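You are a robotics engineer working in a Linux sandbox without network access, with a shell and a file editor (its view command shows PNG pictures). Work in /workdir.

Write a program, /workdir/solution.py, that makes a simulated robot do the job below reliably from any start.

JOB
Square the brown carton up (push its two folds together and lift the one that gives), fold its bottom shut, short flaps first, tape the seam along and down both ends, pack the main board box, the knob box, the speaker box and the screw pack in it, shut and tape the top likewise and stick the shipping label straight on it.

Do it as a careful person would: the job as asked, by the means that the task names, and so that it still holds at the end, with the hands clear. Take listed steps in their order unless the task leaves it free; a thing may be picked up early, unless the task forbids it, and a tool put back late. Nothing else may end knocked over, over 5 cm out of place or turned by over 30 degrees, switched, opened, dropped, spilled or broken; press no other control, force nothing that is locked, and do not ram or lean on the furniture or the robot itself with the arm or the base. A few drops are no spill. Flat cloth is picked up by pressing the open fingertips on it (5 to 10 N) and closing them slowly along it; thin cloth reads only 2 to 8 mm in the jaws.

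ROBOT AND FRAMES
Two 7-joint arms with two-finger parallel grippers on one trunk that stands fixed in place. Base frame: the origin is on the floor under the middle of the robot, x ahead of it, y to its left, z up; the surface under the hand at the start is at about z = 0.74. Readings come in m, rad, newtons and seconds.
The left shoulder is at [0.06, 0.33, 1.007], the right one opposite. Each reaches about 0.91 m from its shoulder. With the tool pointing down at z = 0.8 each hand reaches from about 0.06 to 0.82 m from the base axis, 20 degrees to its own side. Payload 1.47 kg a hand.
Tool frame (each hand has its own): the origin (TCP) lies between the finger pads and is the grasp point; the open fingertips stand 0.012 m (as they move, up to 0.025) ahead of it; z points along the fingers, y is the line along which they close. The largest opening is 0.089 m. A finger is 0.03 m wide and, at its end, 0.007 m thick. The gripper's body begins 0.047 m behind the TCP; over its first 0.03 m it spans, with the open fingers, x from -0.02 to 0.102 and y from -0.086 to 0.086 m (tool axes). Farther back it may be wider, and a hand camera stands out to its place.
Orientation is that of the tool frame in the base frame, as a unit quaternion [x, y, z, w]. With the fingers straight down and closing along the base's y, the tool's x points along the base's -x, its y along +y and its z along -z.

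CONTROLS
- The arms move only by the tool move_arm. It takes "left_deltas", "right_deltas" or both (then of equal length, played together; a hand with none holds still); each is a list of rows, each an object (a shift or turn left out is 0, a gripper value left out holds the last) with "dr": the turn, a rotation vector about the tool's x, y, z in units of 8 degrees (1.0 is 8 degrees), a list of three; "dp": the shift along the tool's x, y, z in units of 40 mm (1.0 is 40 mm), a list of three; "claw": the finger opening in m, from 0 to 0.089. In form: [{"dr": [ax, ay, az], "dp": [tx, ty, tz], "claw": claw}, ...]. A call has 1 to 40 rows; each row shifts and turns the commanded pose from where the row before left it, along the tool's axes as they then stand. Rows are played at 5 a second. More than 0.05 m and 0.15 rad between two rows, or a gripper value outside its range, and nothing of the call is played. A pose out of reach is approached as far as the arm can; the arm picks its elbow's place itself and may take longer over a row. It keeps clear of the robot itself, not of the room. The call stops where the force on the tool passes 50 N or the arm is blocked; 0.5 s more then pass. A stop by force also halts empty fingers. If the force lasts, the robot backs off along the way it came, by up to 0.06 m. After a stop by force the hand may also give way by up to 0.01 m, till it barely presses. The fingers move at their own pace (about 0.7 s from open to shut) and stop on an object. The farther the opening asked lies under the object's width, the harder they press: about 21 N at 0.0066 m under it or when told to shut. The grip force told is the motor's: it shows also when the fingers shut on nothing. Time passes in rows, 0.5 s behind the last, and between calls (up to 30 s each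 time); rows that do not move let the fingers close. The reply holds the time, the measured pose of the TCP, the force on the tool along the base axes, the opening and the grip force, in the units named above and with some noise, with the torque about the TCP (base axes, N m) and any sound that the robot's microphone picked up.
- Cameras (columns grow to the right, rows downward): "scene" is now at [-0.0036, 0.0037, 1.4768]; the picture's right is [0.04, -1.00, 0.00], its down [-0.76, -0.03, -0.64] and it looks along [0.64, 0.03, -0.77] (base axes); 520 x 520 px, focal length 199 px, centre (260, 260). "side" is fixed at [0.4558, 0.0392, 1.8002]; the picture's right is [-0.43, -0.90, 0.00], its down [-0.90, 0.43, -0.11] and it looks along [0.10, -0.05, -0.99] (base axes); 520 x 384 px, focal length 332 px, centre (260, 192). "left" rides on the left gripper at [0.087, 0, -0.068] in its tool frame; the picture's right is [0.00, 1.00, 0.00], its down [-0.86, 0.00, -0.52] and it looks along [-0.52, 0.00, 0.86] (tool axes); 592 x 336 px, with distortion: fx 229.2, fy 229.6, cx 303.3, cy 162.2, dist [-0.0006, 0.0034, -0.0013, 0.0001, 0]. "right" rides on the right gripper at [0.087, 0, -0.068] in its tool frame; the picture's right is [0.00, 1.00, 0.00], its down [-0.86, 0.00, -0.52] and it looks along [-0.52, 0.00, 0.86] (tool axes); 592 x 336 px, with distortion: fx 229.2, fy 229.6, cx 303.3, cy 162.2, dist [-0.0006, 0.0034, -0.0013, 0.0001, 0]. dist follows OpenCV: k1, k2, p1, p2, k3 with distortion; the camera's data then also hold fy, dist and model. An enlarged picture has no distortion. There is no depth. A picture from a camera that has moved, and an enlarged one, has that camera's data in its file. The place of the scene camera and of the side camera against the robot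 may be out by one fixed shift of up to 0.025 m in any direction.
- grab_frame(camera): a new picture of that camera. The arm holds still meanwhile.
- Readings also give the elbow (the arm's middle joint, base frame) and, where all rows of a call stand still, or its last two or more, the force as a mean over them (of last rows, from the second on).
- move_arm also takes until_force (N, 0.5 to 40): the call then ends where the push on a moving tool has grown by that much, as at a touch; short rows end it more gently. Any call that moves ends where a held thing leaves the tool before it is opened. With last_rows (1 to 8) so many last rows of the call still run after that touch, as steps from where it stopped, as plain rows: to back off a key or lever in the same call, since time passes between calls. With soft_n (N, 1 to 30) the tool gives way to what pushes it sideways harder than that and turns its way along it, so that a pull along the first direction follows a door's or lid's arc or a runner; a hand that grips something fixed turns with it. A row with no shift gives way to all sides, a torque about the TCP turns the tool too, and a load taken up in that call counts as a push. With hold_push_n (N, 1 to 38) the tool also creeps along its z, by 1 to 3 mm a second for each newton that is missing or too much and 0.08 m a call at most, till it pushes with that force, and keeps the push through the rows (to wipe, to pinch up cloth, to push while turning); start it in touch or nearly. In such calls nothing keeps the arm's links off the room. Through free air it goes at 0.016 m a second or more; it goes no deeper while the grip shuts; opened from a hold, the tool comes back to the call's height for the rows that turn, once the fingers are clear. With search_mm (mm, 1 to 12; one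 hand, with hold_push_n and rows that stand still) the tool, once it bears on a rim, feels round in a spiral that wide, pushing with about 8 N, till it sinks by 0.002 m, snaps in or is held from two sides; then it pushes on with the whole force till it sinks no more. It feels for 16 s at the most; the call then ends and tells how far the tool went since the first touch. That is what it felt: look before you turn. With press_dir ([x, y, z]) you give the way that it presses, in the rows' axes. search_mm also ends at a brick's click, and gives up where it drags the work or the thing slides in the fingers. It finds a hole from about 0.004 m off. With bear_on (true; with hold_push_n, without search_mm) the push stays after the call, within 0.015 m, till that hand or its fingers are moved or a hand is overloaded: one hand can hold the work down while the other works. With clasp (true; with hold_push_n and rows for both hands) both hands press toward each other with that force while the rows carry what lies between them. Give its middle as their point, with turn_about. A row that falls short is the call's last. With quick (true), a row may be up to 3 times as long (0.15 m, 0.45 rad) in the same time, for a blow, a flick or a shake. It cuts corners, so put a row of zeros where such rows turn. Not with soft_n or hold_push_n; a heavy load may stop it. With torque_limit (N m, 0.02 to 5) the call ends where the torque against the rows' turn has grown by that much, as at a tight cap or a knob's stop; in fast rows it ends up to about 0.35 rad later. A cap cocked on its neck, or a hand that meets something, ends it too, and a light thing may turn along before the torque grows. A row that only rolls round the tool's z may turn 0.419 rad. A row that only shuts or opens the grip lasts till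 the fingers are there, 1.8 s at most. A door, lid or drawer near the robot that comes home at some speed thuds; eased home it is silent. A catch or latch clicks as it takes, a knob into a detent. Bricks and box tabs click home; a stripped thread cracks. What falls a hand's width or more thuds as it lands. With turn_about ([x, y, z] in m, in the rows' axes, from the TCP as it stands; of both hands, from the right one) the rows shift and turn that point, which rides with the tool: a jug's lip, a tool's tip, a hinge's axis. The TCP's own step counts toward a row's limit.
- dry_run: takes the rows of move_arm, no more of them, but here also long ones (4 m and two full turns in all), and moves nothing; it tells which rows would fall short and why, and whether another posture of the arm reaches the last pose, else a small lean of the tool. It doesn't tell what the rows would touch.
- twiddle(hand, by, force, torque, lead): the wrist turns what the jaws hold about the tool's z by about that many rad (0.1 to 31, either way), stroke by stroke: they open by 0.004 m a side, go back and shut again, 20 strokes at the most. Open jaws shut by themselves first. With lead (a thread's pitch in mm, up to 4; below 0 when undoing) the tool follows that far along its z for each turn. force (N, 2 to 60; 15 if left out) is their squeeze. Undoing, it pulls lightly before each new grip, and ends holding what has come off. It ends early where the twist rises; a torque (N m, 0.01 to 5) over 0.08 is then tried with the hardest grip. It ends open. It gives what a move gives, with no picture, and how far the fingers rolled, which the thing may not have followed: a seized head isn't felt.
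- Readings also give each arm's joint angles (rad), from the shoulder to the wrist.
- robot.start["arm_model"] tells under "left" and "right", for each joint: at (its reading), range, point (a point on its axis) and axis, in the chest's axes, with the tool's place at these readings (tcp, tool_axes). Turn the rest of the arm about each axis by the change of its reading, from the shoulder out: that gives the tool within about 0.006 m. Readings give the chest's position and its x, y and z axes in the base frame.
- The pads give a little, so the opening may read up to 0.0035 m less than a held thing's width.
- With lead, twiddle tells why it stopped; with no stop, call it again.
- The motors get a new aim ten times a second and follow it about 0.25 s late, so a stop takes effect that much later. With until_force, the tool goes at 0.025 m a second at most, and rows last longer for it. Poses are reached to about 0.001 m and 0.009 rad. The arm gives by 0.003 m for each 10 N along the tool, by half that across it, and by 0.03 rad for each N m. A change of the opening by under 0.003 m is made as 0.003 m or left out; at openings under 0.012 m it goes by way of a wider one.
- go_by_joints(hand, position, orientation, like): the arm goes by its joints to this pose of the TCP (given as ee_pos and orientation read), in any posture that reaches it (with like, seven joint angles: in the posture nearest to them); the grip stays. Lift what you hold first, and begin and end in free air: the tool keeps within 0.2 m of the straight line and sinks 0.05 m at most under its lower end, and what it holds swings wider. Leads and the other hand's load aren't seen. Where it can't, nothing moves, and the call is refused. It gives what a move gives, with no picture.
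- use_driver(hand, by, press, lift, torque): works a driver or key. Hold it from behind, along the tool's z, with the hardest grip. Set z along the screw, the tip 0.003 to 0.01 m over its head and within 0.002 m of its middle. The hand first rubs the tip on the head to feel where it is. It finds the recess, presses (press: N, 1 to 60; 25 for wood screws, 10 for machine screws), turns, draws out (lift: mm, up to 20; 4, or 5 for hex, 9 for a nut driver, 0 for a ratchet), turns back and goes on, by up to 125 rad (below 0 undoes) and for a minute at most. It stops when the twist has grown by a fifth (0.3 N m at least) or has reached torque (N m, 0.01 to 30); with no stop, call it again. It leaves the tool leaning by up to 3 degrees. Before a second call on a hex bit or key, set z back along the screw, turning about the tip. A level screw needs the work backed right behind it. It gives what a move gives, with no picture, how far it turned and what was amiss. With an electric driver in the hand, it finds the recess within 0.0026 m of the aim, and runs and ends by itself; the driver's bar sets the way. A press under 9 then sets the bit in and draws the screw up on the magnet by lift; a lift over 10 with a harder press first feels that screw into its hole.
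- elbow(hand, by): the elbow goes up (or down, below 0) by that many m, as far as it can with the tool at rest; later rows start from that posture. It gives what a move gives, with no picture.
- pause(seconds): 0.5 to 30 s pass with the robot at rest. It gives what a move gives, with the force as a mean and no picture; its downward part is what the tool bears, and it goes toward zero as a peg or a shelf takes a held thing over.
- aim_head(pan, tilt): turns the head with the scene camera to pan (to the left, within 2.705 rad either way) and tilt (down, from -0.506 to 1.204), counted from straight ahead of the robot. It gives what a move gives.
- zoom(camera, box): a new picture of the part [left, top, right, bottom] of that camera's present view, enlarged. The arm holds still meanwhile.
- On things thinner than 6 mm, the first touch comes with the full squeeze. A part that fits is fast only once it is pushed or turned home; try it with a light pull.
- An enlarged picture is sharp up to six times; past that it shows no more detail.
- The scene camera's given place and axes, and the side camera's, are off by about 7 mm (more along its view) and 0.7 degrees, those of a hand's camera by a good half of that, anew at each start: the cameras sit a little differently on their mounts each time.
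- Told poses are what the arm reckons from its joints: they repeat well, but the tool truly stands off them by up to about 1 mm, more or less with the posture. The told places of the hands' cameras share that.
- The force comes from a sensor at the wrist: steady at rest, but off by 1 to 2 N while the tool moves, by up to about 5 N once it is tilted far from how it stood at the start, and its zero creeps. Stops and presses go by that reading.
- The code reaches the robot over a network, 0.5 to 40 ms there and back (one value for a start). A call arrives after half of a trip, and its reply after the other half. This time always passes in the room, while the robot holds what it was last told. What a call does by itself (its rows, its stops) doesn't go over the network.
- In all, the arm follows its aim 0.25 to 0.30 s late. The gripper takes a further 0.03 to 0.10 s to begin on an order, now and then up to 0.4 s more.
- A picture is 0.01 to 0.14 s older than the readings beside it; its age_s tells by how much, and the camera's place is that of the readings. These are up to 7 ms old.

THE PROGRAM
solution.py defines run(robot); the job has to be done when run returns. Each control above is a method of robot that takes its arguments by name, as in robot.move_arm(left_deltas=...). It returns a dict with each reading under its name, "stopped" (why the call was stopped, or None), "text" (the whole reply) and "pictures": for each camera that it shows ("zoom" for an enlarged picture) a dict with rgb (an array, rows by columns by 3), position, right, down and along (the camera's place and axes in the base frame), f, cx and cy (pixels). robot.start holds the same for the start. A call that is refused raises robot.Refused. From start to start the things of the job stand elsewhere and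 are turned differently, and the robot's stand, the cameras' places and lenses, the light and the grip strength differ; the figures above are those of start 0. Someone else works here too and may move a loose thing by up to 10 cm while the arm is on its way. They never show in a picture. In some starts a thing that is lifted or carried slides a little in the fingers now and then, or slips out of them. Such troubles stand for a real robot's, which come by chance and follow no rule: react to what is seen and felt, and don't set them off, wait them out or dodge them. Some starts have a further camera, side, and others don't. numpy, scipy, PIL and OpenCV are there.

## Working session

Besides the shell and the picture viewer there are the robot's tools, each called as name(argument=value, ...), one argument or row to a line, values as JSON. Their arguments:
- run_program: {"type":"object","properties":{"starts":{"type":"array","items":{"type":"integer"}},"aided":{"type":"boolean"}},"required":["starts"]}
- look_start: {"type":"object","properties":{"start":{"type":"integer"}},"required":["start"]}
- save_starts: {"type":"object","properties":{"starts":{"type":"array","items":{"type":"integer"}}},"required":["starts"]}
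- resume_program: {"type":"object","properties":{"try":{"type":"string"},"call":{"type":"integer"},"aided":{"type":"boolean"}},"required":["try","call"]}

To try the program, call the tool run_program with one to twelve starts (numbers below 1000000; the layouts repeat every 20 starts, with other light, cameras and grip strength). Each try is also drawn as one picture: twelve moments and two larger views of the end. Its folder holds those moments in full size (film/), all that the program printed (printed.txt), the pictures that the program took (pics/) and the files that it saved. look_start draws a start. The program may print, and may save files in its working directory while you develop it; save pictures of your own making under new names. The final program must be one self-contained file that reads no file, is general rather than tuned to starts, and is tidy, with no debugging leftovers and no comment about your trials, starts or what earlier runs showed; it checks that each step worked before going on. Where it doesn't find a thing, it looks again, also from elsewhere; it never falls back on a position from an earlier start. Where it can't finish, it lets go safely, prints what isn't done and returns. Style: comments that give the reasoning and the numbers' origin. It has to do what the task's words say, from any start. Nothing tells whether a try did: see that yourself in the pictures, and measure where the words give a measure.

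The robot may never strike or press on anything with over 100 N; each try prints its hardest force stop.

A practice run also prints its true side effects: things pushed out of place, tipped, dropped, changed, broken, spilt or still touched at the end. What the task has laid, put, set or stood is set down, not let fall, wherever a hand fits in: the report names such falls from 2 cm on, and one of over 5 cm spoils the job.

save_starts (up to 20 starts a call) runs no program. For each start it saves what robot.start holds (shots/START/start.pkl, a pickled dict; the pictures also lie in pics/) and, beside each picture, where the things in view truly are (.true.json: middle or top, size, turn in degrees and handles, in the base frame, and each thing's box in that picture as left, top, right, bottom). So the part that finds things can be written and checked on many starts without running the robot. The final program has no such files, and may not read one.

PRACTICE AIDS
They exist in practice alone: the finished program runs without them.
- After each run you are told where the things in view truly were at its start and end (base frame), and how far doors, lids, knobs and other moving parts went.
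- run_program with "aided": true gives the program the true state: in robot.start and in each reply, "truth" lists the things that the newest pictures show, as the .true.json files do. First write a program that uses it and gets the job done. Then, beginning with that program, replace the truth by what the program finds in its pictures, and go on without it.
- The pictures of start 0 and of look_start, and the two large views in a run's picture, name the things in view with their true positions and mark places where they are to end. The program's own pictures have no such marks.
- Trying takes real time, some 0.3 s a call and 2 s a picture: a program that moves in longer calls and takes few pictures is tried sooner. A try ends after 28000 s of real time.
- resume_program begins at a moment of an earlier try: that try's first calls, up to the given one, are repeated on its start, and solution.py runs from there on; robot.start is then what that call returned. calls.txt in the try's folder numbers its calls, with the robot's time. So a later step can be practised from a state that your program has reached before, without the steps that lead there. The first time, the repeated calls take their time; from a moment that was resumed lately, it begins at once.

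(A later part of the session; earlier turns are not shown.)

View /tmp/m.png

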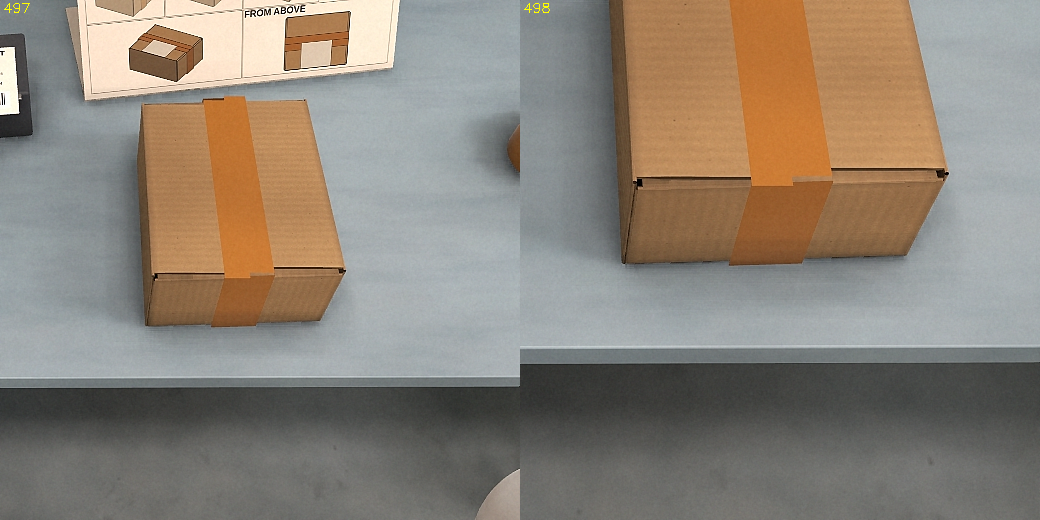

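```bash
cd /workdir; cat /tmp/mock_a.txt | tail -60
```

```text
   The carton is packed, taped and labelled.
   hand-hand 0.016 fold_last_flap:463
   strain right -2.730 tape:484/run_gun:509
   hand-hand 0.018 tape:484/run_gun:538/roll:519
   sim 888 s, 380 calls, 18 jumps, cpu 80
== layout 9
   aside main board box [  0.41   0.07 -72.  ] -> [ 0.5   0.24 90.  ]
   The carton is packed, taped and labelled.
   hand-hand 0.016 fold_last_flap:463
   strain right -2.733 tape:484/run_gun:509
   hand-hand 0.018 tape:484/run_gun:538/roll:519
   limit right 0.076 tape:484/run_gun:553
   sim 943 s, 409 calls, 23 jumps, cpu 106
== layout 11
   aside main board box [ 0.4   0.02 87.  ] -> [0.5  0.26 0.  ]
   aside screw pack [  0.7   -0.11 224.  ] -> [0.38 0.26 0.  ]
   The carton is packed, taped and labelled.
   hand-hand 0.016 fold_last_flap:463
   strain right -2.730 tape:484/run_gun:509
   hand-hand 0.018 tape:484/run_gun:538/roll:519
   limit right 0.076 tape:484/run_gun:553
   hand left label 0.001 turn_over:373/carry:333
   sim 945 s, 406 calls, 22 jumps, cpu 126
== layout 12
   aside main board box [  0.4    0.04 -15.  ] -> [0.5  0.22 0.  ]
   The carton is packed, taped and labelled.
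   hand-hand 0.016 fold_last_flap:463
   strain right -2.733 tape:484/run_gun:509
   hand-hand 0.018 tape:484/run_gun:538/roll:519
   limit right 0.075 tape:484/run_gun:553
   sim 907 s, 393 calls, 19 jumps, cpu 109
== layout 13
   Trouble trying to make room: the speaker box cannot be taken
   Trouble trying to make room: the speaker box cannot be taken
   Trouble trying to make room: the speaker box cannot be taken
   Not done: make room; square the carton up; stand it on its head; fold the short flaps of the bottom in; fold one long flap of the bottom in; turn the seam of the bottom toward the robot; fold the other long flap of the bottom in; tape the bottom; turn it over; turn it across; pack the main board box; pack the knob box; pack the speaker box; pack the screw pack; fold the short flaps of the top in; fold one long flap of the top in; turn the seam of the top toward the robot; fold the other long flap of the top in; tape the top; stick the label on; tidy up
   sim 54 s, 32 calls, 7 jumps, cpu 60
== layout 14
   aside screw pack [  0.64  -0.03 -40.  ] -> [0.48 0.16 0.  ]
   aside knob box [  0.79   0.14 234.  ] -> [0.5 0.3 0. ]
   The carton is packed, taped and labelled.
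   hand-hand 0.016 fold_last_flap:463
   strain right -2.748 tape:484/run_gun:509
   hand-hand 0.018 tape:484/run_gun:538/roll:519
   sim 972 s, 423 calls, 16 jumps, cpu 120
== layout 15
   aside main board box [0.3  0.11 1.  ] -> [ 0.42  0.28 90.  ]
   Trouble trying to stick the label on: a move ended early: left hand out of reach @stick_label:647
   Trouble trying to stick the label on: a move ended early: left hand out of reach @stick_label:647
   Trouble trying to stick the label on: a move ended early: left hand out of reach @stick_label:647
   Not done: stick the label on; tidy up
   hand-hand 0.016 fold_last_flap:463
   strain right -2.749 tape:484/run_gun:509
   load right leaflet -0.019 tape:484/run_gun:524
   hand-hand 0.018 tape:484/run_gun:538/roll:519
   limit right 0.067 tape:484/run_gun:553
   sim 1007 s, 434 calls, 29 jumps, cpu 109
== layout 16
   aside main board box [ 0.43  0.05 45.  ] -> [ 0.56  0.24 90.  ]
   aside screw pack [ 0.54  0.04 91.  ] -> [0.46 0.12 0.  ]
```

```bash
cd /workdir/src; wc -l p*.py; cat p1.py p2.py
```

```text
  155 p1.py
  278 p2.py
  261 p3.py
  137 p4.py
  660 p5.py
   17 p6.py
 1508 total
"""Squares a flat carton up, shuts and tapes its bottom, packs it, shuts and tapes its top and labels it.

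Lengths are in m, angles in degrees (joints in rad), forces in N. Places are in the base frame.
"""
import math
import re
from typing import NamedTuple

import cv2
import numpy as np
from scipy.optimize import least_squares
from scipy.spatial.transform import Rotation

X, Y, Z = np.eye(3)
TABLE = 0.74
HANDS = ('left', 'right')
SIDE = {'left': 1, 'right': -1}


class Stuck(Exception):
    """A step did not work."""


def expect(condition, trouble):
    if not condition:
        raise Stuck(trouble)


# ---------------------------------------------------------------- geometry

def vec(*values):
    return np.array(values, float)


def unit(v):
    return v / np.linalg.norm(v)


def cs(angle):
    return math.cos(math.radians(angle)), math.sin(math.radians(angle))


def rot(axis, angle):
    return Rotation.from_rotvec(unit(axis) * math.radians(angle)).as_matrix()


def heading(yaw):
    return vec(*cs(yaw), 0)


def wrapped(angle, period=360):
    return (angle + period / 2) % period - period / 2


def frame(z, x):
    """Tool axes with the fingers along z and the camera's side as near to x as can be."""
    z = unit(z)
    x = unit(x - z * (z @ x))
    return np.column_stack([x, np.cross(z, x), z])


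def leaning(side, angle, x):
    """Tool axes that point down, with the wrist leant over toward side."""
    c, s = cs(angle)
    return frame(-Z * c - side * s, x)


def block(xs, ys, zs):
    return np.array([(x, y, z) for x in xs for y in ys for z in zs], float)


class Pose(NamedTuple):
    p: np.ndarray
    R: np.ndarray

    def shifted(self, by):
        return Pose(self.p + by, self.R)

    def raised(self, dz):
        return self.shifted(Z * dz)

    def carries(self, points):
        return self.p + np.asarray(points) @ self.R.T

    def backed(self, by):
        return self.shifted(-by * self.R[:, 2])

    def then(self, local):
        return Pose(self.carries(local.p), self.R @ local.R)

    def inverse(self):
        return Pose(-self.p @ self.R, self.R.T)


def placing(local, point, R):
    """The pose with axes R that brings the tool's point local to point."""
    return Pose(point - R @ vec(*local), R)


def rows_between(a, b, step, turn):
    angle = np.linalg.norm(Rotation.from_matrix(a.R.T @ b.R).as_rotvec())
    return max(1, math.ceil(np.linalg.norm(b.p - a.p) / step), math.ceil(angle / turn))


def line(a, b, n):
    turn = Rotation.from_matrix(a.R.T @ b.R).as_rotvec()
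    return [Pose(a.p + (b.p - a.p) * t, a.R @ Rotation.from_rotvec(turn * t).as_matrix())
            for t in np.arange(1, n + 1) / n]


def subdivided(poses):
    return poses[:1] + [p for a, b in zip(poses, poses[1:]) for p in line(a, b, rows_between(a, b, 0.04, 0.15))]


class Spot(NamedTuple):
    """Where a thing stands on the table and how it is turned."""
    x: float
    y: float
    yaw: float

    @property
    def pose(self):
        return Pose(vec(self.x, self.y, TABLE), rot(Z, self.yaw))

    def gap(self, other):
        return math.hypot(self.x - other.x, self.y - other.y)

    def matches(self, other, distance, angle, period=360):
        return self.gap(other) < distance and abs(wrapped(self.yaw - other.yaw, period)) < angle


class Solid(NamedTuple):
    """An upright box on the table that the arms keep clear of."""
    spot: Spot
    size: tuple

    def distance(self, points):
        p, R = self.spot.pose
        local = (points - p) @ R
        over = np.stack([abs(local[..., 0]) - self.size[0] / 2, abs(local[..., 1]) - self.size[1] / 2,
                         local[..., 2] - self.size[2]], -1)
        return np.linalg.norm(np.maximum(over, 0), axis=-1) + np.minimum(over.max(-1), 0)


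def clearance(points, solids):
    """How far each point is from the nearest of the solids and the table."""
    return np.min([points[..., 2] - TABLE] + [s.distance(points) for s in solids], 0)


def gap(outline, poses, solids):
    """How near an outline comes to the solids on its way through the poses."""
    points = np.vstack([pose.carries(outline) for pose in subdivided(list(poses))])
    return min([s.distance(points).min() for s in solids], default=1)


# ---------------------------------------------------------------- arms

def fingertip(opening):
    """How far the fingertips stand ahead of the TCP; they swing forward as they close."""
    return float(np.interp(opening, (0, 0.03, 0.06, 0.089), (0.0243, 0.025, 0.021, 0.012)))


TIP = fingertip(0)


def hand_outline(opening):
    """Points on the outside of a hand, in its tool frame: fingers, knuckles, body, plug and camera."""
    tip, finger, knuckle = fingertip(opening), opening / 2 + 0.007, 0.05 + 0.4 * opening
    return np.vstack([block((-0.015, 0, 0.015), (-finger, finger), (tip, tip - 0.015)),
                      block((-0.015, 0.015), (-finger - 0.006, finger + 0.006), (tip - 0.03,)),
                      block((-0.018, 0.018), (-knuckle, knuckle), (tip - 0.045, tip - 0.07)),
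                      block((-0.036, 0, 0.036), (-0.05, 0, 0.05), (-0.045, -0.1, -0.15)),
                      block((-0.058,), (-0.02, 0.02), (-0.075, -0.115)),
                      block((0.07, 0.098), (-0.013, 0.013), (-0.0615,)),
                      block((0.111,), (-0.013, 0.013), (-0.083,))])


# The room that the points along an arm should have, from the upper arm to the wrist.
BERTH = vec(*[0.1] * 8, 0.085, 0.05)


class Arm:
    """The kinematics of one arm. Every method works on a batch of postures."""

    def __init__(self, model, chest):
        self.at = np.array(model['at'])
        self.low, self.high = np.array(model['range']).T
        self.points = chest.carries(model['point'])
        self.axes = np.array([chest.R @ unit(vec(*a)) for a in model['axis']])
        self.tcp = chest.carries(model['tcp'])
        self.tool = chest.R @ Rotation.from_matrix(np.array(model['tool_axes']).T).as_matrix()
        self.crossers = [np.cross(np.eye(3), a) for a in self.axes]
        self.side = np.sign(self.points[0, 1])

    def forward(self, q):
        R, t = np.tile(np.eye(3), (len(q), 1, 1)), np.zeros((len(q), 3))
        points, axes = np.empty((len(q), 7, 3)), np.empty((len(q), 7, 3))
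        for i, turn in enumerate((q - self.at).T[..., None, None]):
            points[:, i], axes[:, i] = R @ self.points[i] + t, R @ self.axes[i]
            K = self.crossers[i]
            R = R @ (np.eye(3) + np.sin(turn) * K + (1 - np.cos(turn)) * (K @ K))
            t = points[:, i] - R @ self.points[i]
        return R @ self.tcp + t, R @ self.tool, points, axes

    def step(self, q, pose, damping=1e-5):
        """One least-motion step toward pose; a radian counts as 0.3 m."""
        p, R, points, axes = self.forward(q)
        error = np.hstack([pose.p - p, 0.3 * Rotation.from_matrix(pose.R @ R.transpose(0, 2, 1)).as_rotvec()])
        Jt = np.concatenate([np.cross(axes, p[:, None] - points), 0.3 * axes], 2)
        JJt = Jt.transpose(0, 2, 1) @ Jt
        dq = (Jt @ np.linalg.solve(JJt + damping * np.eye(6), error[..., None]))[..., 0]
        q = q + dq * np.minimum(1, 0.4 / (abs(dq).max(1, keepdims=True) + 1e-9))
        return q, np.linalg.norm(error, axis=1), JJt

    def pull(self, point, radius):
        """The level shift that brings a point within radius of the shoulder."""
        way = (point - self.points[1]) * (1, 1, 0)
        return -unit(way) * max(np.linalg.norm(way) - radius, 0)

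    def postures(self, pose, count=200):
        """Postures with the elbow up that reach pose, from seeds spread over the joints' middle ranges."""
        spread = np.random.default_rng(0).uniform(-1, 1, (count, 7))
        q = vec(0, 0, 0, 1.7, 0, 1.0, 0) + spread * vec(1.3, 1.0, 1.3, 0.7, 1.8, 1.5, 2.8)
        for _ in range(30):
            q, error, _ = self.step(q, pose, 1e-4)
            q = np.clip(q, self.low, self.high)
        return q[error < 0.002]

    def links(self, q):
        """Points along the links' axes, from the upper arm to the gripper's body."""
        p, R, points, _ = self.forward(q)
        knots = np.stack([points[:, i] for i in (0, 2, 3, 4, 6)] + [p - 0.1 * R[:, :, 2]], 1)
        shares = ((0, .35), (0, .7), (1, 0), (2, 0), (2, .2), (2, .4), (2, .6), (2, .8), (3, 0), (3, .5), (4, 0), (4, 1))
        return np.stack([knots[:, i] * (1 - t) + knots[:, i + 1] * t for i, t in shares], 1)

    def strain(self, q, path, solids, other):
        """Tracks path as the controller does and scores the worst moment: under 1 is easy, over 4 will fail."""
        worst = np.zeros(len(q))
        for pose in path:
            for _ in range(3):
                q, error, JJt = self.step(q, pose)
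            links = self.links(q)
            agility = np.sqrt(np.maximum(np.linalg.eigvalsh(JJt)[:, 0], 0))
            shortfalls = (
                (10, 0.35 - np.minimum(q - self.low, self.high - q).min(1)),                  # joint limits
                (40, 0.06 - agility),                                                         # singular postures
                (300, error - 0.002),                                                         # reach
                (30, 0.2 - np.linalg.norm(links[..., :2], axis=2).min(1)),                    # the trunk
                (30, 0.98 - links[:, 2:5, 2].min(1)),                                         # a hanging elbow
                (60, (BERTH - clearance(links[:, :-2], solids)).max(1)),                      # the room
                (30, 0.2 - np.linalg.norm(links[:, :, None] - other, axis=3).min((1, 2))),    # the other arm
                (1.5, 1.3 - links[:, 3, 2]), (2, 0.33 - links[:, 3, 1] * self.side))          # elbow high and outside
            worst = np.maximum(worst, sum(weight * np.maximum(lack, 0) for weight, lack in shortfalls))
        return worst


# Here the hands hide nothing on the table from the head, and every joint is near its middle.
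PARK = {'left': Pose(vec(0.36, 0.48, 1.1), frame(-Z, X)), 'right': Pose(vec(0.36, -0.48, 1.1), frame(-Z, X))}


class Bot:
    """Moves the hands by poses in the base frame."""

    def __init__(self, robot):
        self.robot, self.last = robot, robot.start
        chest = Pose(vec(*self.last['chest position']), np.array(self.last['chest axes'], float).T)
        self.arms = {h: Arm(self.last['arm_model'][h], chest) for h in HANDS}
        self.solids = {}                                     # for each thing, the boxes that it fills
        self.loads = {h: np.zeros((0, 3)) for h in HANDS}    # the outline of what a hand carries
        self.heard = ''
        # Rows are relative to the commanded pose, which a pressing hand is not at, so it is kept here.
        self.aim = {h: self.pose(h) for h in HANDS}

    def pose(self, hand):
        return Pose(vec(*self.last[hand + '_ee_pos']), Rotation.from_quat(self.last[hand + '_orientation']).as_matrix())

    def force(self, hand):
        return vec(*self.last.get(hand + '_mean force', self.last[hand + '_contact_force']))

    def opening(self, hand):
        return self.last[hand + '_gripper_width']

    def joints(self, hand):
        return np.array([self.last[hand + '_joint angles']], float)

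    def sync(self, *hands):
        for hand in hands:
            self.aim[hand] = self.pose(hand)

    def call(self, control, **arguments):
        reply = getattr(self.robot, control)(**arguments)
        self.heard += ' '.join(re.findall(r'heard:.*', reply['text']))
        if 'left_ee_pos' in reply:
            self.last = reply
        return reply

    def play(self, paths, claw=None, **options):
        """Plays up to 40 poses a hand in one call. Returns why it ended early, or None."""
        deltas = {}
        for hand, path in paths.items():
            opening = claw.get(hand) if isinstance(claw, dict) else claw
            deltas[hand + '_deltas'] = [
                {'dp': (a.R.T @ (b.p - a.p) / 0.04).tolist(),
                 'dr': (Rotation.from_matrix(a.R.T @ b.R).as_rotvec() / math.radians(8)).tolist(),
                 **({} if opening is None else {'claw': float(opening)})}
                for a, b in zip([self.aim[hand]] + path, path)]
            self.aim[hand] = path[-1]
        reply = self.call('move_arm', **deltas, **options)
        why = reply['stopped'] or next((t for t in reply['text'].split('\n') if 'out of reach' in t), None)
        if why or 'hold_push_n' in options:
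            self.sync(*paths)
        return why

    def rows(self, goals, step, turn):
        """Fills in the way from the present aims through the goals, in step for both hands."""
        paths = {h: [self.aim[h]] for h in goals}
        for poses in zip(*goals.values()):
            n = max(rows_between(paths[h][-1], pose, step, turn) for h, pose in zip(goals, poses))
            for hand, pose in zip(goals, poses):
                paths[hand] += line(paths[hand][-1], pose, n)
        return {h: path[1:] for h, path in paths.items()}

    def move(self, step=0.045, turn=0.14, rest=0, claw=None, **goals):
        """Moves left, right or both through a pose or a list of poses; rest adds still rows."""
        paths = self.rows({h: [g] if isinstance(g, Pose) else g for h, g in goals.items()}, step, turn)
        paths = {h: path + path[-1:] * rest for h, path in paths.items()}
        stops = 0
        while any(paths.values()):
            why = self.play({h: path[:40] for h, path in paths.items()}, claw)
            if not why:
                paths = {h: path[40:] for h, path in paths.items()}
                continue
            # Fingers that come off a thing they only pressed on end the call as a lost load does.
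            # The move goes on; whoever carries something checks the opening afterwards.
            stops += 1
            if 'left the tool' not in why or stops > 3:
                raise Stuck('a move ended early: ' + why)
            row = re.search(r'row (\d+)', self.last['text'])
            paths = self.rows({h: path[int(row.group(1)) - 1 if row else 0:] for h, path in paths.items()}, 0.045, 0.14)

    def grip(self, hand, opening):
        self.play({hand: [self.aim[hand]] * 3}, opening)
        return self.opening(hand)

    def touch(self, hand, goal, force):
        """Moves slowly toward goal; tells whether something stopped the hand."""
        path = self.rows({hand: [goal]}, 0.004, 0.05)[hand]
        return any(self.play({hand: path[i:i + 40]}, until_force=force) for i in range(0, len(path), 40))

    def press(self, hand, force):
        """Presses straight down and keeps pressing while the other hand works."""
        self.play({hand: [self.aim[hand]] * 8}, hold_push_n=force, bear_on=True,
                  press_dir=(self.aim[hand].R.T @ -Z).tolist())

    def leave(self, **shifts):
        """Backs off from what the hands touch; once they are free, they are where they are aimed."""
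        self.move(**{h: self.aim[h].shifted(by) for h, by in shifts.items()}, step=0.03)
        self.sync(*shifts)

    def obstacles(self, *but):
        return [solid for name, solids in self.solids.items() if name not in but for solid in solids]

    def outline(self, hand):
        return np.vstack([hand_outline(self.opening(hand)), self.loads[hand]])

    def is_clear(self, hand, poses):
        """Whether the hand passes everything by 2 cm, or at least by as much as at the way's ends."""
        other = HANDS[hand == 'left']
        points = np.array([pose.carries(self.outline(hand)) for pose in poses])
        theirs = self.pose(other).carries(self.outline(other))
        links = self.arms[other].links(self.joints(other))[0]
        gaps = np.min([clearance(points, self.obstacles()).min(1),
                       np.linalg.norm(points[:, :, None] - theirs, axis=3).min((1, 2)) - 0.02,
                       np.linalg.norm(points[:, :, None] - links, axis=3).min((1, 2)) - 0.06], 0)
        return gaps.min() > min(0.02, gaps[0] - 0.003, gaps[-1] - 0.003)

    def plan(self, hand, path):
        """The postures at the start of path, best first, with their strains."""
        arm, other = self.arms[hand], HANDS[hand == 'left']
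        starts = arm.postures(path[0])
        if not len(starts):
            return starts, np.array([np.inf])
        strains = arm.strain(starts, subdivided(path), self.obstacles(), self.arms[other].links(self.joints(other))[0])
        order = np.argsort(strains + 0.08 * abs(starts - self.joints(hand)).max(1))
        return starts[order], strains[order]

    def transit(self, hand, path):
        """Goes straight to the start of path if that leaves the arm fit for the rest, else by the joints."""
        arm, now, other = self.arms[hand], self.joints(hand), HANDS[hand == 'left']
        theirs = self.arms[other].links(self.joints(other))[0]
        starts, strains = self.plan(hand, path)
        expect(len(starts), 'the %s hand does not reach that far' % hand)
        straight = subdivided([self.pose(hand), path[0]])
        strain = arm.strain(now, straight[1:] + subdivided(path), self.obstacles(), theirs)[0]
        if strain < np.clip(strains[0] + 0.3, 2.2 if len(self.loads[hand]) else 0, 4) and self.is_clear(hand, straight):
            self.move(**{hand: path[0]})
            return True
        for q in starts[strains < strains[0] + 0.6][:25]:
            swing = now + (q - now) * np.linspace(0, 1, 25)[:, None]
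            links = arm.links(swing)
            if (self.is_clear(hand, list(map(Pose, *arm.forward(swing)[:2])))
                    and (clearance(links[:, :-2], self.obstacles()) > 0.75 * BERTH).all()
                    and np.linalg.norm(links[:, :, None] - theirs, axis=3).min() > 0.14):
                try:
                    reply = self.call('go_by_joints', hand=hand, position=path[0].p.tolist(), like=q.tolist(),
                                      orientation=Rotation.from_matrix(path[0].R).as_quat().tolist())
                except self.robot.Refused:
                    continue
                self.sync(hand)
                if reply['stopped'] and 'left the tool' not in reply['stopped']:
                    raise Stuck('the %s arm was stopped: %s' % (hand, reply['stopped']))
                return True
        return False

    def reach(self, hand, *path):
        """Brings a free hand to the first pose, in a posture from which it can follow the others."""
        self.sync(hand)
        path = list(path)
        if self.transit(hand, path):
            return
        for via in (self.pose(hand).raised(0.1), PARK[hand]):
            if self.transit(hand, [via]) and self.transit(hand, path):
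                return
        if not self.transit(hand, [path[0].raised(0.1)] + path):
            raise Stuck('the %s hand finds no clear way' % hand)
        self.move(**{hand: path[0]})

    def park(self, *hands):
        for hand in hands:
            if rows_between(self.pose(hand), PARK[hand], 0.01, 0.05) > 1:
                self.reach(hand, PARK[hand])
```

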